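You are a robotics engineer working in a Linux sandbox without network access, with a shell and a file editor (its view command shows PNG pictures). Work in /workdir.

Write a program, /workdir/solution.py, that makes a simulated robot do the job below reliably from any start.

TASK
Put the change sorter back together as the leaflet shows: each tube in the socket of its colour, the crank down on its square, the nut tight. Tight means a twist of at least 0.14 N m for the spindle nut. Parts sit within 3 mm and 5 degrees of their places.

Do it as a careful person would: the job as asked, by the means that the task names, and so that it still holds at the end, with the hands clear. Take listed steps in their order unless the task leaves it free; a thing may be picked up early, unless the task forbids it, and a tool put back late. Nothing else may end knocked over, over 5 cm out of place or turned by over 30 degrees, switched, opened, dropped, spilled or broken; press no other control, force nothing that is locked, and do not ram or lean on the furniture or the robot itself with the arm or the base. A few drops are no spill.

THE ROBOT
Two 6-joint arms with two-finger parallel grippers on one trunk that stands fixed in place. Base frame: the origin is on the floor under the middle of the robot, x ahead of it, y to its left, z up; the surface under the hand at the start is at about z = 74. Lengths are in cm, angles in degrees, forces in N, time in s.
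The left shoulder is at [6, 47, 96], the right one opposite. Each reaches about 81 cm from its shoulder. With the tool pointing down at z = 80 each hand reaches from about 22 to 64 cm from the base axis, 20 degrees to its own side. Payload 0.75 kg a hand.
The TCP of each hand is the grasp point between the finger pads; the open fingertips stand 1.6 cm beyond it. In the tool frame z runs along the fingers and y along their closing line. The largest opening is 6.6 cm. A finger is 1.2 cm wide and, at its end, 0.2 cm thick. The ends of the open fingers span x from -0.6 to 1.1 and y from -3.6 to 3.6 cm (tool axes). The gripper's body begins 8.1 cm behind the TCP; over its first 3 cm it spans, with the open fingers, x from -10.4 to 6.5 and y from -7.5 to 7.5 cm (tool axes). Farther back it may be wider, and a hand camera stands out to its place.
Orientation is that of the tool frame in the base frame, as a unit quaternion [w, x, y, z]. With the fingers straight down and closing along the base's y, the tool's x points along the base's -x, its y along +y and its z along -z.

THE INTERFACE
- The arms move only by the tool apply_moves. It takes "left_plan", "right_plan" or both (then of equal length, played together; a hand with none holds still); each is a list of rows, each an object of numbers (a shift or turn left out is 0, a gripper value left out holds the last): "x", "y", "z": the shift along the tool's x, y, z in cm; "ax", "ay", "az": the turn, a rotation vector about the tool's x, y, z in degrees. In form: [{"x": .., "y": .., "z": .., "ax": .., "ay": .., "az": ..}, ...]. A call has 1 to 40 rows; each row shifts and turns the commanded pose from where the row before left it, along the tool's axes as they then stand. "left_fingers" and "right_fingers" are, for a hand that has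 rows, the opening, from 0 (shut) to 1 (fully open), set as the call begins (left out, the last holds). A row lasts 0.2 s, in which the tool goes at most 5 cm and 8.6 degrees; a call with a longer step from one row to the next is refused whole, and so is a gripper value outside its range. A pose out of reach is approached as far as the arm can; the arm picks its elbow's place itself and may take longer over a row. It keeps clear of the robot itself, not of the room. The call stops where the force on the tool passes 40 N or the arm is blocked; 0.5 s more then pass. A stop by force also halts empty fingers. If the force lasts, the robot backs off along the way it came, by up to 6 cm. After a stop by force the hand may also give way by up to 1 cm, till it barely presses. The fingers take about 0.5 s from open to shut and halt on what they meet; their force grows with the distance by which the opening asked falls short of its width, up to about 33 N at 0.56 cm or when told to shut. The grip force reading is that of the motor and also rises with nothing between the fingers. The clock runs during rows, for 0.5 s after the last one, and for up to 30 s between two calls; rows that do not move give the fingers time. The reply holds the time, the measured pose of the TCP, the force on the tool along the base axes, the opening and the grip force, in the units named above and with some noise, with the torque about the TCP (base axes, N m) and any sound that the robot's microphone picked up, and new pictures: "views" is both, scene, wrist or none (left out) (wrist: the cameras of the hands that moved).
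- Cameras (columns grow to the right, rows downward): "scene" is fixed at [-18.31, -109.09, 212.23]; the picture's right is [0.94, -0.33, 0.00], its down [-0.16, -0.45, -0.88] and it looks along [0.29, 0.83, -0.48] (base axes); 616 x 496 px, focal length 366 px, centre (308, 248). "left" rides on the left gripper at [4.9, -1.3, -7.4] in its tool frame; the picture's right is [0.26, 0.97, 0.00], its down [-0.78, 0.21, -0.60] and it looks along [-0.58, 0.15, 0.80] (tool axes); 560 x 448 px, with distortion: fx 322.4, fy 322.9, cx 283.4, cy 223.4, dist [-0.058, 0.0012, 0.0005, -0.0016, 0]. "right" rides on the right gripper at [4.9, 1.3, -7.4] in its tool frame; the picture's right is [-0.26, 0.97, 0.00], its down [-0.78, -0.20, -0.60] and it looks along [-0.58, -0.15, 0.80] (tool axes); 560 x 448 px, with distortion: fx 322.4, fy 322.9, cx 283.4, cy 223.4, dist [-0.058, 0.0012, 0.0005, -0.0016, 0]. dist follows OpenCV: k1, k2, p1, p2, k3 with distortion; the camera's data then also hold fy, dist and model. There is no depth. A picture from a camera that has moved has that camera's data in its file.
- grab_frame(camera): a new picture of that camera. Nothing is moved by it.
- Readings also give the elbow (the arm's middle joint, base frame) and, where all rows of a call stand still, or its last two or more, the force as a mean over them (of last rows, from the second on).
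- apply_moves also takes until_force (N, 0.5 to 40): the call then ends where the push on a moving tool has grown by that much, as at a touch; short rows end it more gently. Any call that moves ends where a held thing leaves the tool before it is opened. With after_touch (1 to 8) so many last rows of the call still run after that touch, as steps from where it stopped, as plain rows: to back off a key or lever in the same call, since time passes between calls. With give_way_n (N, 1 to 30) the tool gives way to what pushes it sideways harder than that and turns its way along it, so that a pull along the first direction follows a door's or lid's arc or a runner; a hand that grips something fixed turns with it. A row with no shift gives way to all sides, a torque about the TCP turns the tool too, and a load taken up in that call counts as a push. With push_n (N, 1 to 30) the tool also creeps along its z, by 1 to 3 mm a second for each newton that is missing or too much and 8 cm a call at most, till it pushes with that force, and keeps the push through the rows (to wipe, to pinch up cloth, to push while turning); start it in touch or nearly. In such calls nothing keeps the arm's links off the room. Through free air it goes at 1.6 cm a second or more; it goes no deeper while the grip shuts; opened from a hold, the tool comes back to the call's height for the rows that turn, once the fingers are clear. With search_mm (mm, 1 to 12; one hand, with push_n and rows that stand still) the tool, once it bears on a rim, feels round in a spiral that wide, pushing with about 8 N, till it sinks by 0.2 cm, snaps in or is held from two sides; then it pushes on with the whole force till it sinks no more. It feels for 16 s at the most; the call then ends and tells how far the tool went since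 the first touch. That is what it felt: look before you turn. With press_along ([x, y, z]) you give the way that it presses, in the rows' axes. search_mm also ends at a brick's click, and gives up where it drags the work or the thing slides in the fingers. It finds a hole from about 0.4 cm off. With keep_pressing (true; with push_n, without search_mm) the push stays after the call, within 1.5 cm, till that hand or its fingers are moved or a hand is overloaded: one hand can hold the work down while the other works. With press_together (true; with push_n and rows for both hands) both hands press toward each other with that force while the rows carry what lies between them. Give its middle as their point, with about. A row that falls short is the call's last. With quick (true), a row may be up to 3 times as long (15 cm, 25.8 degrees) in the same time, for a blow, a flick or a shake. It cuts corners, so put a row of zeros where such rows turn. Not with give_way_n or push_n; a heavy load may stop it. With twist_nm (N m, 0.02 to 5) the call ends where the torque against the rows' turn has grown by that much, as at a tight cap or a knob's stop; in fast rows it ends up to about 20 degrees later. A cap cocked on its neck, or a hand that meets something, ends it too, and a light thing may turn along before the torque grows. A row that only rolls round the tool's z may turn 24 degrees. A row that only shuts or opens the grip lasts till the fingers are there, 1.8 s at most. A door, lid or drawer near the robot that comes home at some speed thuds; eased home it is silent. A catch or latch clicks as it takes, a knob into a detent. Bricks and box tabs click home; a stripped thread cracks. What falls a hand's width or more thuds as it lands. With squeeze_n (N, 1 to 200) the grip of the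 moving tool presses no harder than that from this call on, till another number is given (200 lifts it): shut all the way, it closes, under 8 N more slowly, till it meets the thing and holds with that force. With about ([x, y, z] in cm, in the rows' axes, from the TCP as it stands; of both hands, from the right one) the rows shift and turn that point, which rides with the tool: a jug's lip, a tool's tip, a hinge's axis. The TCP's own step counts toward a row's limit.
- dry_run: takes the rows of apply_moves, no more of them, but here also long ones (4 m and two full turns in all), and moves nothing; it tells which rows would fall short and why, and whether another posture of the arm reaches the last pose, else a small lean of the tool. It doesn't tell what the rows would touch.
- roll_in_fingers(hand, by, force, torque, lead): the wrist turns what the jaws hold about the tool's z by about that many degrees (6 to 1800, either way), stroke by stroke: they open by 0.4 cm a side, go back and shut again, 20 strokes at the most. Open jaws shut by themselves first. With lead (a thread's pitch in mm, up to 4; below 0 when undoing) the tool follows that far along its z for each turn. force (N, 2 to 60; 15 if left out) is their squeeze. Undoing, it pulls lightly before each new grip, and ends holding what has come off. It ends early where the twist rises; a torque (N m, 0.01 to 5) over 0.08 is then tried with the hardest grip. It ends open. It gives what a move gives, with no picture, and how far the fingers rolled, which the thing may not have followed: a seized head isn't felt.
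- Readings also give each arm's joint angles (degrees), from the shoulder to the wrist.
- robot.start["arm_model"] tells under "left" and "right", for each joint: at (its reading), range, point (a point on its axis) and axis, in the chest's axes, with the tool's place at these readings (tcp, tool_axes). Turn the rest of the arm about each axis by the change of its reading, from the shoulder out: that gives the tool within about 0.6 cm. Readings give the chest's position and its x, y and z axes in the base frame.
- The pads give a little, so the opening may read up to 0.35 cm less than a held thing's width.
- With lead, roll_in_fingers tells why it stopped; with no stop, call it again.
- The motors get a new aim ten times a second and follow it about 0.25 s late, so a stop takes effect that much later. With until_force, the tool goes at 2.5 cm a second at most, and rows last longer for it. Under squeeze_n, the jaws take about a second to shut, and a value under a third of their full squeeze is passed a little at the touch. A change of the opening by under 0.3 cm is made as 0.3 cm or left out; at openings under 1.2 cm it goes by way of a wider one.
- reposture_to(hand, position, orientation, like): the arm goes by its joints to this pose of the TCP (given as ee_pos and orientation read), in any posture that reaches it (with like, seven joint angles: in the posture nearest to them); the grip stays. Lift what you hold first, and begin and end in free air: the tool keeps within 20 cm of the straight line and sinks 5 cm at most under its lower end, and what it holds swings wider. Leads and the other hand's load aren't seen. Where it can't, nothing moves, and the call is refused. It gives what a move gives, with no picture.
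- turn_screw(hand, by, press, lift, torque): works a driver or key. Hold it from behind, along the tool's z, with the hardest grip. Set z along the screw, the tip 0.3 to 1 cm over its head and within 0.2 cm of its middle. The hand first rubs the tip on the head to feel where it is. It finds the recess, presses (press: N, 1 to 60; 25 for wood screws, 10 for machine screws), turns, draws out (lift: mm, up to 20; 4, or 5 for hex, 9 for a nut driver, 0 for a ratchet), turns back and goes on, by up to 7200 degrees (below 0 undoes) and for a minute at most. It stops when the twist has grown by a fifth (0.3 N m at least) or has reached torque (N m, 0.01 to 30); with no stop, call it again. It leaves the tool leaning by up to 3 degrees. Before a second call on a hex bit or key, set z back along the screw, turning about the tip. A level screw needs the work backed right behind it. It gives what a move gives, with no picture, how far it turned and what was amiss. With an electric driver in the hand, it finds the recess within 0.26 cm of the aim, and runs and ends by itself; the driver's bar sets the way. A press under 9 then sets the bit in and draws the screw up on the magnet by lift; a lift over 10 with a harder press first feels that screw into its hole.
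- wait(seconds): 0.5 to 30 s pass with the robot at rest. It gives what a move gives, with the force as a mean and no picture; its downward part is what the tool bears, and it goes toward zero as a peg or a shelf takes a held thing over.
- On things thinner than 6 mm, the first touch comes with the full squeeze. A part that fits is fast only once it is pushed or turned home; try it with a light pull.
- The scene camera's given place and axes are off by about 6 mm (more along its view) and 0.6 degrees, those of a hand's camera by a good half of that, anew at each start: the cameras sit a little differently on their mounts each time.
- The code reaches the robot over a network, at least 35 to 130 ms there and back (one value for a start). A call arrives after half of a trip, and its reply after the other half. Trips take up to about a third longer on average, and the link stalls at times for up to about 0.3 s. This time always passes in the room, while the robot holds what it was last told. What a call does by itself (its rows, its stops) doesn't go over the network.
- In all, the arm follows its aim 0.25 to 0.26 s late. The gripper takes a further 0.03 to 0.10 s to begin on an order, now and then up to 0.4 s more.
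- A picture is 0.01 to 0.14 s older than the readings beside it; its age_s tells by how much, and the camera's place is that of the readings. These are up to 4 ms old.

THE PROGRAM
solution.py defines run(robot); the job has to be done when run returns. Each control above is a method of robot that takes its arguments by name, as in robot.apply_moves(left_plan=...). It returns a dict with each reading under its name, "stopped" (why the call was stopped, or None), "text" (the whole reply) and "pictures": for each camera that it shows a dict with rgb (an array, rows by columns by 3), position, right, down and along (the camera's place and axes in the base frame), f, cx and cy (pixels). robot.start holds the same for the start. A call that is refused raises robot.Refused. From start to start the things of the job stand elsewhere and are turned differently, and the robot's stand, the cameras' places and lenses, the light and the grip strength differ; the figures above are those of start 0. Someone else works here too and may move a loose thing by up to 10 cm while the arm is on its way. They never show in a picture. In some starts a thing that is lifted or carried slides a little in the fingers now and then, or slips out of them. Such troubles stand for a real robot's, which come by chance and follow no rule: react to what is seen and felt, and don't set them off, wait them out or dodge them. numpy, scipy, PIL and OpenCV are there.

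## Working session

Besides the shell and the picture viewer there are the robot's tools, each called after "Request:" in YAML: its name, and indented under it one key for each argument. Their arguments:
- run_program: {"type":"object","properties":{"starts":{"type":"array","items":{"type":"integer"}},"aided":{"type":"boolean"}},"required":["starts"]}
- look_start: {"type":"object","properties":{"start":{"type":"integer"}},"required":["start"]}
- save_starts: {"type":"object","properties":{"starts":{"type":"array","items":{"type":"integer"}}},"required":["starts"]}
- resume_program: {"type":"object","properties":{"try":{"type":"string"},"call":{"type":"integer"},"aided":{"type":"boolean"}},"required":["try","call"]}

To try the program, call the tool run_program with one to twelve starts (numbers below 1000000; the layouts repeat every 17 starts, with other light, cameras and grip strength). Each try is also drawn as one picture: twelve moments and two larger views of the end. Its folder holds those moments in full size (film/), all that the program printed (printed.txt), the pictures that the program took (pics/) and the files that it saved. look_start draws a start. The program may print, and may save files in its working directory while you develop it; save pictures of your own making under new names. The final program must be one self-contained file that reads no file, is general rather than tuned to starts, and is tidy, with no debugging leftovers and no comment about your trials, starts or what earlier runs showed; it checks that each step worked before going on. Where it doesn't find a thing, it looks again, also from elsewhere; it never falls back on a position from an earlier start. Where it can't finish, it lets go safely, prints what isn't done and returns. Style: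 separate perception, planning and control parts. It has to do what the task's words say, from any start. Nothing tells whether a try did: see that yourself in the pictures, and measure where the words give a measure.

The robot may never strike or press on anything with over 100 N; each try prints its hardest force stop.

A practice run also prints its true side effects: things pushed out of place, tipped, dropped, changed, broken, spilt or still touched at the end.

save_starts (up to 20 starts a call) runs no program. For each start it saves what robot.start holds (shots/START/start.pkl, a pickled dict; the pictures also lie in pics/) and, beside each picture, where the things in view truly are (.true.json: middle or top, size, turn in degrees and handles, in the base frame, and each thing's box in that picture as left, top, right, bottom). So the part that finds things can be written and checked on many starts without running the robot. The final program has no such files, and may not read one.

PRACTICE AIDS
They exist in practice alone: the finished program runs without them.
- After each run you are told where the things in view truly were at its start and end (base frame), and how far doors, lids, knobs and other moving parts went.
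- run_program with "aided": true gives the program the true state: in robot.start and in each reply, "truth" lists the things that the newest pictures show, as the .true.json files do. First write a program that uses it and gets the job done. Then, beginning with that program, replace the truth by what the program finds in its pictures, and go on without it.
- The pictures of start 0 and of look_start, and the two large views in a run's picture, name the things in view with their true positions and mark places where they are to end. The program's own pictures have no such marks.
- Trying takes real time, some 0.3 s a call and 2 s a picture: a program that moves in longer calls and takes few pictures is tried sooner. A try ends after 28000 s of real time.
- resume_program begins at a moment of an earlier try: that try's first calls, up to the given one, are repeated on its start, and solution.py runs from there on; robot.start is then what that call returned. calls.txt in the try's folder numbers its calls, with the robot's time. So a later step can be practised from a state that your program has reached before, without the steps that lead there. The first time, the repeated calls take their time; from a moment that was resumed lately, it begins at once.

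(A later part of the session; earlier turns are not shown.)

```bash
cd /workdir && cat src/a_geometry.py src/b_parts.py
```

```text
"""Puts the change sorter together: tubes, shield, rail, bowl, disc, crank, nut.

Lengths are in cm and angles in degrees. A pose is a 4 x 4 matrix; a twist is a
shift followed by a rotation vector in radians.
"""
from collections import namedtuple
from itertools import product

import cv2
import numpy as np
from scipy.spatial.transform import Rotation


# =============================================================================
# Geometry
# =============================================================================

def turn(axis, degrees):
    """Pose, or array of poses, turned about a coordinate axis."""
    angle = np.radians(degrees)
    i, j = {'x': (1, 2), 'y': (2, 0), 'z': (0, 1)}[axis]
    pose = np.tile(np.eye(4), np.shape(angle) + (1, 1))
    pose[..., i, i] = pose[..., j, j] = np.cos(angle)
    pose[..., j, i] = np.sin(angle)
    pose[..., i, j] = -np.sin(angle)
    return pose


def shift(x=0.0, y=0.0, z=0.0):
    """Pose, or array of poses, shifted along the coordinate axes."""
    offset = np.stack(np.broadcast_arrays(x, y, z), -1)
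    pose = np.tile(np.eye(4), offset.shape[:-1] + (1, 1))
    pose[..., :3, 3] = offset
    return pose


DOWN = turn('y', 180)


def inverse(pose):
    return np.linalg.inv(pose)


def transform(pose, points):
    """Points (n x 3) carried by a pose, or by each of an array of poses."""
    return points @ np.swapaxes(pose[..., :3, :3], -1, -2) + pose[..., None, :3, 3]


def twist_pose(twist):
    pose = shift(*twist[:3])
    pose[:3, :3] = cv2.Rodrigues(np.array(twist[3:], float))[0]
    return pose


def pose_twist(pose):
    return np.r_[pose[:3, 3], Rotation.from_matrix(pose[:3, :3]).as_rotvec()]


def adjoint(pose):
    """Matrix that takes a twist from the axes of a pose to those of its parent."""
    rotation = pose[:3, :3]
    matrix = np.zeros((6, 6))
    matrix[:3, :3] = matrix[3:, 3:] = rotation
    matrix[:3, 3:] = np.cross(pose[:3, 3], rotation.T).T
    return matrix


def gap(first, second):
    """Distance and angle between two poses."""
    twist = pose_twist(inverse(first) @ second)
    return np.linalg.norm(twist[:3]), np.degrees(np.linalg.norm(twist[3:]))


def yaw_of(pose):
    return np.degrees(np.arctan2(pose[1, 0], pose[0, 0]))


def lean_of(pose):
    """Angle between the z axis of a pose and the vertical."""
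    return np.degrees(np.arccos(np.clip(pose[..., 2, 2], -1, 1)))


def wrap(degrees, period=360):
    return (degrees + period / 2) % period - period / 2


def unit(vectors):
    return vectors / np.maximum(np.linalg.norm(vectors, axis=-1, keepdims=True), 1e-9)


def stiffness(lengths, angles):
    """Information matrix of a twist with these standard deviations."""
    spread = np.r_[np.broadcast_to(lengths, 3), np.radians(np.broadcast_to(angles, 3))]
    return np.diag(spread ** -2.0)


Box = namedtuple('Box', 'x y z colour bevel', defaults=[0.03])
Ring = namedtuple('Ring', 'centre inner outer z colour bevel', defaults=[0.03])
Hole = namedtuple('Hole', 'centre radius z')
Outline = namedtuple('Outline', 'points tangents outward rim colours probes')


class Shape:
    """A rigid body made of boxes and upright rings, sampled along its edges."""

    def __init__(self, step, *pieces):
        self.step = step
        self.edges, self.walls, self.boxes, self.rings = [], [], [], []
        for piece in pieces:
            {Box: self._add_box, Ring: self._add_ring, Hole: self._add_hole}[type(piece)](*piece)
        self.edges = np.vstack(self.edges)
        self.walls = np.vstack(self.walls or [np.zeros((0, 5))])
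        self.boxes = np.reshape(self.boxes, (-1, 8))
        self.rings = np.reshape(self.rings, (-1, 7))
        points = self.edges[:, :3]
        self.low, self.high = points.min(0), points.max(0)
        self.centre = (self.low + self.high) / 2
        self.samples = points[np.unique(np.round(points / 1.3), axis=0, return_index=True)[1]]

    def _stations(self, low, high):
        count = max(1, round((high - low) / self.step))
        return low + (np.arange(count) + 0.5) / count * (high - low)

    def _add_edge(self, points, tangent, first_normal, second_normal, bevel, colour):
        vectors = np.broadcast_arrays(points, tangent, first_normal, second_normal)
        self.edges.append(np.hstack([*vectors, np.tile([bevel, colour], (len(points), 1))]))

    def _add_box(self, x, y, z, colour, bevel):
        limits, axes = np.sort([x, y, z], axis=1).astype(float), np.eye(3)
        self.boxes.append([*limits[:, 0], *limits[:, 1], bevel, colour])
        for along, i, j in product(range(3), (0, 1), (0, 1)):
            u, v = (along + 1) % 3, (along + 2) % 3
            low, high = limits[along]
            if high - low >= 0.35:
                points = (self._stations(low + bevel, high - bevel)[:, None] * axes[along]
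                          + limits[u, i] * axes[u] + limits[v, j] * axes[v])
                self._add_edge(points, axes[along], (2 * i - 1) * axes[u], (2 * j - 1) * axes[v],
                               bevel, colour)

    def _add_circle(self, centre, radius, z, up, outward, bevel, colour):
        count = max(14, round(2 * np.pi * radius / self.step))
        radial = turn('z', np.arange(count) * 360 / count)[:, :3, 0]
        self._add_edge(np.r_[centre, z] + radius * radial, np.cross([0, 0, 1], radial),
                       [0, 0, up], outward * radial, bevel, colour)

    def _add_ring(self, centre, inner, outer, z, colour, bevel):
        self.rings.append([*centre, *z, inner, outer, bevel])
        for level, up in zip(z, (-1, 1)):
            self._add_circle(centre, outer, level, up, 1, bevel, colour)
            if inner > 0:
                self._add_circle(centre, inner, level, up, -1, 0, ANY)
        levels = self._stations(z[0] + bevel, z[1] - bevel)
        self.walls.append([[*centre, level, outer, colour] for level in levels])

    def _add_hole(self, centre, radius, z):
        self._add_circle(centre, radius, z, 1, -1, 0, ANY)

    def outline(self, eye):
        """Edge points that face the eye; rim marks those on a silhouette."""
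        points, tangents, first, second, bevel, colours = np.split(self.edges, [3, 6, 9, 12, 13], 1)
        sight = unit(eye - points)
        faces = np.stack([(first * sight).sum(1) > 0, (second * sight).sum(1) > 0])
        rim, facing = faces[0] != faces[1], faces.any(0)
        middle = unit(first + second)
        outward = unit(np.cross(tangents, sight))
        outward *= np.sign((outward * middle).sum(1, keepdims=True))
        points = points + bevel * (np.where(rim[:, None], outward, middle) - first - second)
        probes = points + (0.04 + 0.3 * bevel) * middle
        groups = [[column[facing] for column in (points, tangents, outward, rim, colours[:, 0], probes)]]

        offset = eye[:2] - self.walls[:, :2]
        ratio = self.walls[:, 3] / np.maximum(np.linalg.norm(offset, axis=1), 1e-6)
        walls, offset, ratio = self.walls[ratio < 0.83], offset[ratio < 0.83], ratio[ratio < 0.83]
        for side in (-1, 1):
            angle = np.arctan2(offset[:, 1], offset[:, 0]) + side * np.arccos(ratio)
            outward = np.c_[np.cos(angle), np.sin(angle), 0 * angle]
            points = walls[:, :3] + walls[:, 3:4] * outward
            groups.append([points, np.tile([0, 0, 1.0], (len(walls), 1)), outward,
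                           np.ones(len(walls), bool), walls[:, 4], points + 0.04 * outward])
        return Outline(*map(np.concatenate, zip(*groups)))

    def hides(self, points, eye):
        """Which of the points this body hides from the eye."""
        ray = eye - points
        ray[np.abs(ray) < 1e-9] = 1e-9
        hidden = np.zeros(len(points), bool)
        for box in self.boxes[self.boxes[:, 7] != GLASS]:
            inset = 0.3 * box[6]
            low, high = (box[:3] + inset - points) / ray, (box[3:6] - inset - points) / ray
            hidden |= (np.maximum(np.minimum(low, high).max(1), 0)
                       < np.minimum(np.maximum(low, high).min(1), 1))
        a = (ray[:, :2] ** 2).sum(1)
        for x, y, bottom, top, inner, outer, bevel in self.rings:
            offset = points[:, :2] - [x, y]
            b, c = (offset * ray[:, :2]).sum(1), (offset ** 2).sum(1)
            root = np.sqrt(np.maximum(b * b - a * (c - outer ** 2), 0))
            low = (bottom + 0.3 * bevel - points[:, 2]) / ray[:, 2]
            high = (top - 0.3 * bevel - points[:, 2]) / ray[:, 2]
            enter = np.maximum(np.maximum(np.minimum(low, high), (-b - root) / a), 0)
            leave = np.minimum(np.minimum(np.maximum(low, high), (-b + root) / a), 1)
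            widest = np.maximum(a * enter ** 2 + 2 * b * enter, a * leave ** 2 + 2 * b * leave) + c
            hidden |= (enter < leave) & (widest > inner ** 2)
        return hidden

    def distance(self, points):
        """Signed distance from each point to the body."""
        def outside(excess):
            return np.linalg.norm(np.maximum(excess, 0), axis=1) + np.minimum(excess.max(1), 0)

        nearest = np.full(len(points), np.inf)
        for box in self.boxes:
            nearest = np.minimum(nearest, outside(np.maximum(box[:3] - points, points - box[3:6])))
        for x, y, bottom, top, inner, outer, _ in self.rings:
            radial = np.hypot(points[:, 0] - x, points[:, 1] - y)
            excess = np.c_[np.maximum(radial - outer, inner - radial if inner else -outer),
                           np.maximum(bottom - points[:, 2], points[:, 2] - top)]
            nearest = np.minimum(nearest, outside(excess))
        return nearest


# =============================================================================
# Models of the parts
# =============================================================================
# Each part's frame has its origin on the underside and z up. On the base, x runs
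# along the row of sockets and -y is the front.

ANY, GLASS, TEAL, GREEN, RED, BLUE, ORANGE, YELLOW, CREAM, BLACK, BRASS, WOOD, STEEL = range(13)

PLATE_TOP, POST_TOP, TOWER_TOP = 1.70, 9.46, 11.47
SOCKET_Y, SOCKET_TOP, SLOT_Y = -5.31, 2.74, -7.90
SPINDLE, SPINDLE_TOP = (0, 1.73), 19.0
PIN_X, PIN_TOP = 8.41, 10.8
TUBE_HEIGHT, BOWL_FLOOR, HUB_TOP, SQUARE_TOP = 7.48, 0.43, 4.57, 5.37
# Colour, place of the socket along the row, and radius of each tube.
TUBES = {'quarter tube': (ORANGE, 5.60, 1.455), 'dime tube': (GREEN, -5.60, 1.135),
         'nickel tube': (BLUE, 1.71, 1.30), 'penny tube': (RED, -2.00, 1.19)}
ROUND = 15

# pose: the tool in the part's frame; width: of the part between the pads;
# opening: of the fingers on the way in; cost: how much it is to be avoided.
Grasp = namedtuple('Grasp', 'pose width opening cost')
# symmetry: the turn about z that leaves the part the same; key: a colour to seek
# it by, and where on the part that colour lies.
Part = namedtuple('Part', 'shape symmetry key grasps', defaults=[()])


def pinches(point, heading, width, opening, depth, cost=0.0, steepest=50):
    """Grasps that close across the heading and lean along it, with the point on the pads."""
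    grasps = []
    for way, lean in product((0, 180), range(-steepest, steepest + 1, 5)):
        if abs(lean) > 20 or lean % 10 == 0:
            pose = (shift(*point) @ turn('z', heading + way) @ turn('y', -lean) @ DOWN
                    @ shift(-0.2 * depth, 0, -depth))
            grasps.append(Grasp(pose, width, opening, cost + (lean / 30) ** 2 + 0.3 * (lean < 0)))
    return grasps


def base_part():
    pieces = [Box((-9.5, 9.5), (-8.97, 8.97), (0, PLATE_TOP), TEAL, 0.4),
              Box((-3.41, 3.41), (-2.62, 8.43), (1.1, TOWER_TOP + 0.02), TEAL, 0.5),
              Ring(SPINDLE, 0, 0.39, (TOWER_TOP - 0.3, 18.6), STEEL, 0.25)]
    for colour, x, radius in TUBES.values():
        pieces.append(Ring((x, SOCKET_Y), radius + 0.057, radius + 0.36, (PLATE_TOP, SOCKET_TOP), colour, 0))
    for side in (-1, 1):
        post = (1.4, POST_TOP)
        pieces += [Box((side * 0.91, side * 1.5), (7.25, 8.33), (TOWER_TOP - 0.3, 12.14), TEAL, 0.08),
                   Box((side * 7.73, side * 8.27), (-7.66, -4.21), post, TEAL),
                   Box((side * 7.73, side * 8.27), (-8.79, -8.15), post, TEAL),
                   Box((side * 8.27, side * 9.11), (-8.79, -4.21), post, TEAL),
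                   Ring((side * PIN_X, SOCKET_Y + 0.02), 0, 0.29, (POST_TOP - 0.2, 10.6), STEEL, 0.2)]
    return Part(Shape(0.45, *pieces), 360, (TEAL, (0, 0.5, 4.5)))


def tube_part(colour, radius):
    shape = Shape(0.25, Ring((0, 0), radius - 0.2, radius, (0, TUBE_HEIGHT), colour, 0.04))
    grasps = pinches((0, 0, TUBE_HEIGHT - 0.7), 0, 2 * radius, 2 * radius + 2.2, 0.8, steepest=70)
    return Part(shape, ROUND, (colour, (0, 0, TUBE_HEIGHT / 2)), grasps)


def stand_part():
    blocks = [Box((x * 4.71, x * 6.27), (y * 0.275, y * 1.03), (0.25, 2.15), WOOD)
              for x, y in product((-1, 1), repeat=2)]
    plate = Box((-7.5, 7.5), (-2.97, 2.97), (0, 0.35), WOOD)
    return Part(Shape(0.3, plate, *blocks), 180, (WOOD, (0, 0, 0.5)))


def shield_part():
    shape = Shape(0.25, Box((-8.2, 8.2), (-0.2, 0.2), (6.8, 7.6), BLACK),
                  Box((-8.2, 8.2), (-0.15, 0.15), (0, 6.8), GLASS, 0))
    grasps = [grasp for x in (0, -2, 2, -4, 4, -5.5, 5.5)
              for grasp in pinches((x, 0, 7.0), 0, 0.4, 2.6, 0.5, (x / 4) ** 2, 70)]
    return Part(shape, 180, (BLACK, (0, 0, 7.2)), grasps)


def rail_part():
    holes = [Hole((x, 0.83), radius - 0.205, 0.47) for _, x, radius in TUBES.values()]
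    holes += [Hole((side * PIN_X, 0.83), 0.37, 0.47) for side in (-1, 1)]
    shape = Shape(0.3, Box((-9.1, 9.1), (-2.57, 2.57), (0, 0.47), STEEL),
                  Box((-9.1, 9.1), (-2.57, -2.21), (0.45, 1.6), YELLOW),
                  Box((-9.1, 9.1), (2.29, 2.57), (0.37, 1.29), STEEL), *holes)
    grasps = [grasp for x in (0, -2.5, 2.5, -5, 5)
              for grasp in pinches((x, -2.39, 1.2), 0, 0.36, 2.2, 1.1, (x / 4) ** 2)]
    return Part(shape, 360, (YELLOW, (0, -2.39, 1.2)), grasps)


def bowl_part():
    spout = [Box((-1.53, 1.53), (-7.44, -7.16), (0, 1.34), RED),
             Box((-1.43, 1.43), (-7.34, -5.0), (0, 0.3), RED, 0)]
    spout += [Box((side * 1.26, side * 1.53), (-7.44, -5.0), (0, 1.34), RED) for side in (-1, 1)]
    shape = Shape(0.3, Ring((0, 0), 4.915, 5.25, (0, 3.8), CREAM, 0.04),
                  Ring((0, 0), 0.476, 5.0, (0, BOWL_FLOOR), CREAM, 0),
                  Box((-0.79, 0.79), (5.0, 6.6), (0, 0.45), CREAM), *spout)
    grasps = [grasp for angle in range(0, 360, 15)
              for grasp in pinches(turn('z', angle)[:3, :3] @ [5.08, 0, 2.8], angle + 90, 0.34, 2.6, 0.6)]
    return Part(shape, 360, (CREAM, (0, 0, 2.2)), grasps)


def disc_part():
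    shape = Shape(0.22, Ring((0, 0), 0, 4.6, (0, 0.41), BLACK),
                  Ring((0, 0), 0, 1.52, (0.2, HUB_TOP), BLACK),
                  Box((-0.9, 0.9), (-0.9, 0.9), (HUB_TOP - 0.2, SQUARE_TOP), STEEL),
                  Hole((0, 0), 0.47, SQUARE_TOP))
    return Part(shape, ROUND, (BLACK, (0, 0, 0.8)), pinches((0, 0, 3.6), 0, 3.05, 5.2, 0.6, steepest=60))


def crank_part():
    frame = [box for side in (-1, 1)
             for box in (Box((side * 0.99, side * 1.6), (-1.6, 1.6), (0, 0.78), STEEL),
                         Box((-0.99, 0.99), (side * 0.99, side * 1.6), (0, 0.78), STEEL))]
    shape = Shape(0.2, Box((1.6, 6.42), (-0.59, 0.59), (0, 0.75), STEEL),
                  Ring((5.64, 0), 0, 0.69, (0.75, 3.12), RED, 0.08),
                  Ring((-3.1, 0), 0, 1.57, (0, 0.79), STEEL), *frame)
    return Part(shape, 360, (RED, (5.64, 0, 2.0)), pinches((0, 0, 0.5), 0, 3.2, 5.0, 1.25))


def nut_part():
    shape = Shape(0.14, Ring((0, 0), 0.45, 1.4, (0, 1.19), BRASS))
    return Part(shape, ROUND, (BRASS, (0, 0, 0.8)), pinches((0, 0, 0.75), 0, 2.8, 4.6, 1.05))


PARTS = {'base': base_part(),
         **{name: tube_part(colour, radius) for name, (colour, _, radius) in TUBES.items()},
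         'stand': stand_part(), 'shield': shield_part(), 'rail': rail_part(), 'bowl': bowl_part(),
         'disc': disc_part(), 'crank': crank_part(), 'nut': nut_part()}

# host: the part that takes it; pose: its place in the host's frame; travel: how far
# above that place the two first meet; turns: the turn about z between equal places.
Seat = namedtuple('Seat', 'host pose travel turns')
DISC_LEVEL = TOWER_TOP + BOWL_FLOOR
NUT_LEVEL = DISC_LEVEL + SQUARE_TOP
# In the leaflet's order.
SEATS = {
    **{name: Seat('base', shift(x, SOCKET_Y, PLATE_TOP), SOCKET_TOP - PLATE_TOP, ROUND)
       for name, (_, x, _) in TUBES.items()},
    'shield': Seat('base', shift(0, SLOT_Y, PLATE_TOP), POST_TOP - PLATE_TOP, 180),
    'rail': Seat('base', shift(0, SOCKET_Y - 0.81, POST_TOP), PIN_TOP - POST_TOP, 360),
    'bowl': Seat('base', shift(*SPINDLE, TOWER_TOP), SPINDLE_TOP - TOWER_TOP, 360),
    'disc': Seat('base', shift(*SPINDLE, DISC_LEVEL), SPINDLE_TOP - DISC_LEVEL, ROUND),
    'crank': Seat('disc', shift(z=HUB_TOP), SPINDLE_TOP - DISC_LEVEL - HUB_TOP, 90),
    'nut': Seat('base', shift(*SPINDLE, NUT_LEVEL), SPINDLE_TOP - NUT_LEVEL, ROUND),
}
```

```bash
cd /workdir && cat src/c_robot.py src/d_perception.py src/e_planning.py src/f_control.py
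```

```text
# =============================================================================
# Model of the robot
# =============================================================================

HANDS = ('left', 'right')
OTHER_HAND = {'left': 'right', 'right': 'left'}
SIDE = {'left': 1, 'right': -1}
SHOULDER = {'left': np.array([6, 47, 96.0]), 'right': np.array([6, -47, 96.0])}
ELBOW_OFFSET, LINK_LENGTH, HAND_LENGTH = 5.955, 30.0, 19.975
JOINT_AXES = 'zyyzyz'
LINKS = [shift(), shift(ELBOW_OFFSET, 0, LINK_LENGTH), shift(z=LINK_LENGTH),
         shift(), shift(), shift(z=HAND_LENGTH)]
# The working range keeps away from the joint stops and the singular postures.
JOINT_LOW = np.array([-110, -70, 20, -120, 8, -170.0])
JOINT_HIGH = np.array([110, 70, 150, 120, 123, 170.0])
FULL_OPENING = 6.6
CAMERA_MOUNT = {'left': twist_pose([4.8351, -1.3047, -7.3153, -0.5433, -0.4182, 1.2638]),
                'right': twist_pose([4.8365, 1.3097, -7.4198, -0.4483, -0.5821, 1.7600])}

# Sections of a finger: z, then the spans in x and, from the pad outward, in y.
FINGER_SECTIONS = np.array([[1.62, -0.26, 0.74, 0.00, 0.15], [-3.5, -2.10, 1.80, 0.50, 2.47],
                            [-4.4, -2.50, 2.60, 0.55, 2.55], [-5.1, -2.70, 2.65, 0.55, 2.55],
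                            [-7.3, -2.00, 1.90, 0.55, 2.55]])
# Balls that cover the gripper's body and the wrist: x, y, z, radius.
BODY_BALLS = np.array(
    [(x, y, -8.6, 1.8) for x in (-1.1, 1.5) for y in np.linspace(-6.4, 6.4, 7)]
    + [(x, y, z, 1.7) for x, z in ((5.4, -8.0), (4.0, -9.5)) for y in (-1.4, 1.4)]
    + [(x, y, -11.7, 2.7) for x in (-9.7, -7.2, -4.7) for y in (-1.0, 1.0)]
    + [(-0.7, 0, -12.0, 3.6), (0, 0, -16.0, 4.0), (0, 0, -20.0, 4.2)])


def chain(hand, joints):
    """Frames of the six joints, and the tool's pose, at these joint angles."""
    frames, pose = [], shift(*SHOULDER[hand])
    for axis, angle, link in zip(JOINT_AXES, np.moveaxis(joints, -1, 0), LINKS):
        frames.append(pose @ turn(axis, angle))
        pose = frames[-1] @ link
    return frames, pose


def tool_pose(hand, joints):
    return chain(hand, joints)[1]


def joint_twists(frames):
    """Twist of the tool, in base axes, for one degree of each joint."""
    axes = [frame[:3, 'xyz'.index(axis)] for frame, axis in zip(frames, JOINT_AXES)]
    points = [frame[:3, 3] for frame in frames]
    return np.radians(np.c_[np.cross(points, axes), axes].T)


def solve_joints(hand, pose):
    """Joint angles for a pose or an array of poses; beyond reach, the elbow's is negative."""
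    wrist = pose[..., :3, 3] - HAND_LENGTH * pose[..., :3, 2] - SHOULDER[hand]
    upper, kink = np.hypot(ELBOW_OFFSET, LINK_LENGTH), np.arctan2(ELBOW_OFFSET, LINK_LENGTH)
    cosine = ((wrist ** 2).sum(-1) - upper ** 2 - LINK_LENGTH ** 2) / (2 * upper * LINK_LENGTH)
    bend = np.arccos(np.clip(cosine, -1, 1))
    waist = np.degrees(np.arctan2(wrist[..., 1], wrist[..., 0]))
    shoulder = np.degrees(np.arctan2(np.hypot(wrist[..., 0], wrist[..., 1]), wrist[..., 2]) - kink
                          - np.arctan2(LINK_LENGTH * np.sin(bend), upper + LINK_LENGTH * np.cos(bend)))
    elbow = np.degrees(bend + kink)
    rest = turn('y', -shoulder - elbow) @ turn('z', -waist) @ pose
    return np.stack([waist, shoulder, np.where(cosine < 1, elbow, -1),
                     np.degrees(np.arctan2(rest[..., 1, 2], rest[..., 0, 2])), lean_of(rest),
                     np.degrees(np.arctan2(rest[..., 2, 1], -rest[..., 2, 0]))], -1)


def joint_margin(joints):
    """Degrees left to the nearest end of the working range."""
    return np.minimum(joints - JOINT_LOW, JOINT_HIGH - joints).min(-1)


def joint_loads(joints):
    """Lever of the arm's weight at each joint, as a share of its greatest."""
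    q = np.radians(np.moveaxis(joints, -1, 0))
    upper, fore = np.sin(q[1] + 0.2), np.sin(q[1] + q[2])
    reach = np.cos(q[1] + q[2]) * np.cos(q[3]) * np.sin(q[4]) + fore * np.cos(q[4])
    roll = -fore * np.sin(q[3]) * np.sin(q[4])
    pitch = fore * np.cos(q[3]) * np.cos(q[4]) + np.cos(q[1] + q[2]) * np.sin(q[4])
    return np.stack([0 * fore, 0.55 * upper + 0.38 * fore + 0.07 * reach,
                     0.85 * fore + 0.15 * reach, roll, pitch, 0 * fore], -1)


def finger_corners(opening, levels):
    """Corners of both fingers' sections at these levels, as finger x level x corner x 3."""
    z, *spans = FINGER_SECTIONS[::-1].T
    x_low, x_high, y_low, y_high = (np.interp(levels, z, span) for span in spans)
    corners = np.array([[x, y + opening / 2, levels]
                        for x in (x_low, (x_low + x_high) / 2, x_high) for y in (y_low, y_high)])
    corners = corners.transpose(2, 0, 1)
    return np.stack([corners, corners * [1, -1, 1]])


def hand_balls(opening):
    """Balls, in the tool's axes, that cover the whole hand."""
    tips = finger_corners(opening, np.r_[1.62:-3:-0.65, -3.5:-7.5:-0.9]).reshape(-1, 3)
    return np.vstack([np.c_[tips, np.interp(-tips[:, 2], [-1.6, 1, 5], [0, 0.05, 0.4])], BODY_BALLS])


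def arm_balls(hand, joints, carried):
    """Centres and radii of balls on the arm's links and of those that the tool carries."""
    frames, tool = chain(hand, joints)
    shoulder, elbow, wrist = (frames[i][..., None, :3, 3] for i in (1, 2, 3))
    share = np.linspace(0, 1, 7)[:-1, None]
    centres = [transform(tool, carried[:, :3]), elbow + share * (wrist - elbow),
               shoulder + share[3:] * (elbow - shoulder)]
    return np.concatenate(centres, -2), np.r_[carried[:, 3], np.full(9, 4.0)]


def read_joints(hand, reply):
    """Joint angles that best fit all of a reply's rounded readings."""
    waist, shoulder, _, elbow, roll, pitch, spin = reply[hand + '_joint angles']
    sign = -SIDE[hand]
    joints = np.array([sign * waist, shoulder, elbow, sign * roll, pitch, sign * spin])
    frames, tool = chain(hand, joints)
    twists = joint_twists(frames)
    rows, misses = [np.eye(6) / 0.04], [np.zeros(6)]
    for key, point, used, spread in (('_ee_pos', tool[:3, 3], 6, 0.01),
                                     ('_elbow', frames[2][:3, 3], 2, 0.04)):
        motion = twists[:3] + np.cross(twists[3:].T, point).T
        rows.append(motion * (np.arange(6) < used) / spread)
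        misses.append((reply[hand + key] - point) / spread)
    return joints + np.linalg.lstsq(np.vstack(rows), np.concatenate(misses), rcond=None)[0]


# =============================================================================
# Perception
# =============================================================================

class Lens:
    """Projection of a hand camera."""

    def __init__(self, data):
        self.focal = np.array([data['f'], data.get('fy', data['f'])])
        self.centre = np.array([data['cx'], data['cy']])
        self.distortion = np.array(data.get('dist', np.zeros(5)), float)
        self.size = np.array(data['rgb'].shape[1::-1])

    def project(self, points):
        x, y = np.moveaxis(points[..., :2] / np.maximum(points[..., 2:], 0.3), -1, 0)
        k1, k2, p1, p2, k3 = self.distortion
        r = np.minimum(x * x + y * y, 2.5)
        gain = 1 + r * (k1 + r * (k2 + r * k3))
        bent = np.stack([x * gain + 2 * p1 * x * y + p2 * (r + 2 * x * x),
                         y * gain + 2 * p2 * x * y + p1 * (r + 2 * y * y)], -1)
        return bent * self.focal + self.centre

    def rays(self, pixels):
        matrix = np.r_[np.c_[np.diag(self.focal), self.centre], [[0, 0, 1]]]
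        flat = cv2.undistortPoints(np.reshape(pixels, (-1, 1, 2)).astype(float), matrix, self.distortion)
        return np.c_[flat[:, 0], np.ones(len(flat))]

    def sees(self, points, mask, border=4):
        """Which of the points, in the camera's axes, fall on unmasked pixels."""
        pixels = self.project(points)
        inside = (points[..., 2] > 2) & ((pixels > border) & (pixels < self.size - 1 - border)).all(-1)
        columns, rows = np.moveaxis(np.where(inside[..., None], pixels, 0).astype(int), -1, 0)
        return inside & ~mask[rows, columns]

    def finger_mask(self, tool_camera, opening, margin):
        """The pixels that a hand's fingers cover, for a camera at this pose in its tool's frame."""
        mask = np.zeros(self.size[::-1], np.uint8)
        for finger in finger_corners(opening, FINGER_SECTIONS[:, 0]):
            for section in zip(finger, finger[1:]):
                points = transform(inverse(tool_camera), np.vstack(section))
                if points[:, 2].max() > 1:
                    cv2.fillConvexPoly(mask, cv2.convexHull(self.project(points).astype(np.int32)), 1)
        return cv2.dilate(mask, np.ones((2 * margin + 1,) * 2, np.uint8)) > 0


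# =============================================================================
# Planning
# =============================================================================

APPROACH = 7.0      # how far behind a grasp the hand stops to look
HOVER = 1.2         # how far above its first touch a part is held to be looked at
RELEASE_GAP = 0.5   # how much wider than a part the fingers open to let it go

# The spans of distance, and of angle from the vertical, from which to look.
ViewStyle = namedtuple('ViewStyle', 'distances slants')
SURVEY_VIEW = ViewStyle((38, 46), (0, 30))
CLOSE_VIEW = ViewStyle((20, 34), (5, 40))
SIDE_VIEW = ViewStyle((20, 42), (35, 70))

Transfer = namedtuple('Transfer', 'cost hand grasp source target')


class Obstacles:
    """The table, and the bodies and balls that a hand has to keep clear of."""

    def __init__(self, table, bodies, balls=None):
        self.table, self.bodies, self.balls = table, bodies, balls

    def clearance(self, centres, radii):
        """Least gap, up to 3 cm, that each set of balls leaves to the obstacles."""
        points = centres.reshape(-1, 3)
        radii = np.broadcast_to(radii, centres.shape[:-1]).ravel()
        gaps = np.minimum(points[:, 2] - self.table + 0.4 - radii, 3.0)
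        for shape, pose in self.bodies:
            local = transform(inverse(pose), points)
            near = np.flatnonzero(((local > shape.low - 3 - radii[:, None])
                                   & (local < shape.high + 3 + radii[:, None])).all(1))
            gaps[near] = np.minimum(gaps[near], shape.distance(local[near]) - radii[near])
        if self.balls is not None:
            for centre, radius in zip(*self.balls):
                gaps = np.minimum(gaps, np.linalg.norm(points - centre, axis=1) - radii - radius - 3.0)
        return gaps.reshape(centres.shape[:-1]).min(-1)

    def hides(self, points, eye):
        """Which of the points something hides from the eye."""
        rays = unit(eye - points)
        hidden = np.zeros(len(points), bool)
        for shape, pose in self.bodies:
            local = transform(inverse(pose), np.vstack([points + 0.5 * rays, eye]))
            hidden |= shape.hides(local[:-1], local[-1])
        if self.balls is not None:
            offsets = self.balls[0][:, None] - points
            along = np.clip((offsets * rays).sum(2), 0, np.linalg.norm(eye - points, axis=1))
            misses = np.linalg.norm(offsets - along[..., None] * rays, axis=2)
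            hidden |= (misses < self.balls[1][:, None] + 0.4).any(0)
        return hidden

    def arm_clearance(self, hand, joints, carried):
        return self.clearance(*arm_balls(hand, joints, carried))


def equivalents(pose, period):
    """The pose turned about its z by each multiple of the period."""
    return pose @ turn('z', np.arange(0, 360, period))


def posture_cost(hand, tools):
    """Cost of holding the tool at these poses: infinite out of reach, high near its ends."""
    joints = solve_joints(hand, tools)
    margin = joint_margin(joints)
    cost = 12 / (np.maximum(margin, 0) + 1) + (joints[..., 3] / 90) ** 2
    return np.where(margin > 0.3, cost, np.inf)


def station_costs(hand, grasps, poses, rise, openings=None, obstacles=None):
    """Cost of each grasp (rows) on a part at each pose (columns), with the way to and from it."""
    tools = poses[None] @ np.array([grasp.pose for grasp in grasps])[:, None]
    stops = np.array([tools, tools @ shift(z=-2.5), tools @ shift(z=-APPROACH), shift(z=rise) @ tools])
    costs = posture_cost(hand, stops).max(0)
    if obstacles is not None:
        for opening in np.unique(openings):
            chosen = np.isfinite(costs) & (openings == opening)[:, None]
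            joints = solve_joints(hand, stops[:, chosen])
            room = obstacles.arm_clearance(hand, joints, hand_balls(opening)).min(0)
            costs[chosen] += np.where(room > 0.02, 4 * np.maximum(1 - room / 0.8, 0) ** 2, np.inf)
    return costs


def plan_transfer(part, source, targets, rise, obstacles):
    """The best hand and grasp to take a part from its pose to one of the targets."""
    sources = equivalents(source, part.symmetry)
    wide = np.array([grasp.opening for grasp in part.grasps])
    narrow = np.array([max(grasp.width + RELEASE_GAP, 1.3) for grasp in part.grasps])
    best = Transfer(np.inf, None, None, None, None)
    for hand in HANDS:
        picks = station_costs(hand, part.grasps, sources, 4.0, wide, obstacles)
        usable = np.flatnonzero(np.isfinite(picks.min(1)))
        if len(usable):
            grasps, picks = [part.grasps[i] for i in usable], picks[usable]
            places = station_costs(hand, grasps, targets, rise, narrow[usable], obstacles)
            costs = 0.5 * picks.min(1) + places.min(1) + [grasp.cost for grasp in grasps]
            i = costs.argmin()
            if costs[i] < best.cost:
                best = Transfer(costs[i], hand, grasps[i], sources[picks[i].argmin()],
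                                targets[places[i].argmin()])
    return best


def joint_line(hand, start, goal, step, angle_step=7.0):
    """Joint angles in a straight line to the goal, so close that the tool moves a step at most."""
    tools = tool_pose(hand, np.linspace(start, goal, 9))
    moves = [gap(a, b) for a, b in zip(tools, tools[1:])]
    count = int(8 * (np.max(moves, 0) / [step, angle_step]).max()) + 1
    return np.linspace(start, goal, count + 1)[1:]


def plan_route(hand, start, goal, carried, obstacles):
    """Way points in joint angles that lead clear of the obstacles to the goal, or None."""
    ends = np.array([start, goal])
    end_room = obstacles.arm_clearance(hand, ends, carried)
    end_places = tool_pose(hand, ends)[:, :3, 3]

    def is_free(first, second):
        joints = joint_line(hand, first, second, 1.5, 5.0)
        travelled = np.linalg.norm(tool_pose(hand, joints)[:, None, :3, 3] - end_places, axis=2)
        needed = np.minimum((np.minimum(end_room, 1.0) - 0.3 + 0.25 * travelled).min(1), 2.5)
        return (obstacles.arm_clearance(hand, joints, carried) >= needed).all()

    def detours(joints):
        tool = tool_pose(hand, joints)
        inward = unit(SHOULDER[hand][:2] - tool[:2, 3])
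        options = [solve_joints(hand, shift(*(back * inward), up) @ tool @ shift(z=-draw))
                   for up, back, draw in product((0, 5, 11, 18, 26), (0, 7, 16), (0, 6))]
        return [option for option in options if joint_margin(option) > 1]

    if is_free(start, goal):
        return [goal]
    exits = [start] + [via for via in detours(start) if is_free(start, via)]
    entries = [goal] + [via for via in detours(goal) if is_free(via, goal)]
    routes = [[out, into, goal] for out, into in product(exits, entries)]
    routes.sort(key=lambda route: np.linalg.norm(np.diff([start, *route], axis=0)[:, :5], axis=1).sum())
    routes = routes[:120] + [[out, resting_joints(hand), into, goal] for out, into, _ in routes[::7]]
    for route in routes:
        if all(is_free(first, second) for first, second in zip(route[:-2], route[1:-1])):
            return route
    return None


def resting_joints(hand):
    return solve_joints(hand, shift(24, 48 * SIDE[hand], 108) @ DOWN)


def plan_view(hand, joints, lens, points, weights, style, obstacles, random):
    """Joint angles, best first, at which the hand's camera sees the most of the points."""
    count = 4000
    aims = points[random.choice(len(points), count, p=weights / weights.sum())]
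    aims += random.uniform(0, 1, (count, 1)) * (np.average(points, 0, weights) - aims)
    cameras = (shift(*aims.T) @ turn('z', random.uniform(0, 360, count))
               @ turn('y', 180 - random.uniform(*style.slants, count))
               @ turn('z', random.uniform(0, 360, count))
               @ shift(z=-random.uniform(*style.distances, count))
               @ turn('x', random.uniform(-18, 4, count)))
    angles = solve_joints(hand, cameras @ inverse(CAMERA_MOUNT[hand]))
    usable = (joint_margin(angles) > 8) & (cameras[:, 0, 3] > 22) & (np.abs(cameras[:, 1, 3]) < 56)
    usable[usable] = obstacles.arm_clearance(hand, angles[usable], hand_balls(FULL_OPENING)) > 2.9
    cameras, angles = cameras[usable], angles[usable]

    sights = cameras[:, None, :3, 3] - points
    ranges = np.linalg.norm(sights, axis=2)
    slants = np.degrees(np.arccos(sights[..., 2] / ranges))
    fingers = lens.finger_mask(CAMERA_MOUNT[hand], FULL_OPENING, 12)
    worth = (weights * lens.sees(transform(inverse(cameras), points), fingers, 15)
             * np.minimum(style.distances[0] / ranges, 1) * (slants < style.slants[1] + 18))
    ease = 1 - np.abs(angles - joints).max(1, initial=0) / 400
    scores = {i: ease[i] * (worth[i] * ~obstacles.hides(points, cameras[i, :3, 3])).sum()
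              for i in np.argsort(-worth.sum(1) * ease)[:40]}
    return [angles[i] for i in sorted(scores, key=scores.get, reverse=True)[:6]]


# =============================================================================
# Control
# =============================================================================

class Trouble(Exception):
    """A step did not go as planned."""


class Arm:
    """Drives one soft arm in joint angles, making up for its sag and its friction."""

    SAG = np.array([0, 1.3, 0.5, 0, 0, 0])
    FRICTION = np.array([0.25, 0.3, 0.3, 0.2, 0.25, 0.2])
    LOADED_FRICTION = np.array([0, 0.5, 0.25, 0, 0, 0])
    COMMAND_LOW = np.array([-174, -103, 15, -174, -104, -174])
    COMMAND_HIGH = np.array([174, 69.8, 177, 174, 125, 174])

    def __init__(self, robot, hand):
        self.robot, self.hand = robot, hand
        self.bias = np.zeros(6)
        self.heading = np.zeros(6)
        self._note(robot.start)
        self.aim = self.command = self.joints

    def _note(self, reply):
        self.reply = reply
        self.joints = read_joints(self.hand, reply)
        self.opening = reply[self.hand + '_gripper_width']
        return reply

    def _command_for(self, joints, heading):
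        loads = joint_loads(joints)
        friction = self.FRICTION + self.LOADED_FRICTION * np.abs(loads)
        return np.clip(joints - self.bias - self.SAG * loads + friction * heading,
                       self.COMMAND_LOW, self.COMMAND_HIGH)

    def take_over(self):
        """Sets the commanded pose outright, to where it holds the arm as it stands."""
        self.aim, self.heading = self.joints, np.zeros(6)
        self.command = self._command_for(self.aim, self.heading)
        pose = tool_pose(self.hand, self.command)
        orientation = np.roll(Rotation.from_matrix(pose[:3, :3]).as_quat(), 1)
        self._note(self.robot.reposture_to(hand=self.hand, position=pose[:3, 3].tolist(),
                                           orientation=orientation.tolist()))

    def _rows_to(self, command):
        """Rows from the last commanded pose to this one."""
        rows = []
        for joints in joint_line(self.hand, self.command, command, 4.8, 8.3):
            twist = pose_twist(inverse(tool_pose(self.hand, self.command)) @ tool_pose(self.hand, joints))
            values = np.r_[twist[:3], np.degrees(twist[3:])].tolist()
            rows.append(dict(zip(('x', 'y', 'z', 'ax', 'ay', 'az'), values)))
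            self.command = joints
        return rows

    def _send(self, rows, **options):
        for first in range(0, len(rows), 40):
            last = first + 40 >= len(rows)
            chosen = {key: value for key, value in options.items() if last or key != 'views'}
            self._note(self.robot.apply_moves(**{self.hand + '_plan': rows[first:first + 40]}, **chosen))
            stop = self.reply['stopped']
            if stop:
                self.take_over()
                raise Trouble(f'the {self.hand} arm was stopped ({stop})')
        return self.reply

    def follow(self, path, free=True, pause=0, **options):
        """Moves through these joint angles, one to a row; in free air it learns the joints' lag."""
        rows, previous = [], self.joints if free else self.aim
        moved = np.zeros(6, bool)
        for joints in path:
            change = joints - previous
            moved |= np.abs(change) > 0.05
            self.heading = np.clip(self.heading + change / 0.06, -1, 1)
            rows += self._rows_to(self._command_for(joints, self.heading))
            previous = self.aim = joints
        self._send(rows + [{}] * pause, **options)
        if free:
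            self.bias += np.where(moved, np.clip(self.joints - self.aim, -0.6, 0.6), 0) * 0.8
        return self.reply

    def hold(self, rows=1, **options):
        """Stands still for some rows."""
        return self._send([{}] * rows, **options)

    def set_fingers(self, opening, **options):
        return self.hold(2, **{self.hand + '_fingers': min(opening / FULL_OPENING, 1.0)}, **options)
```

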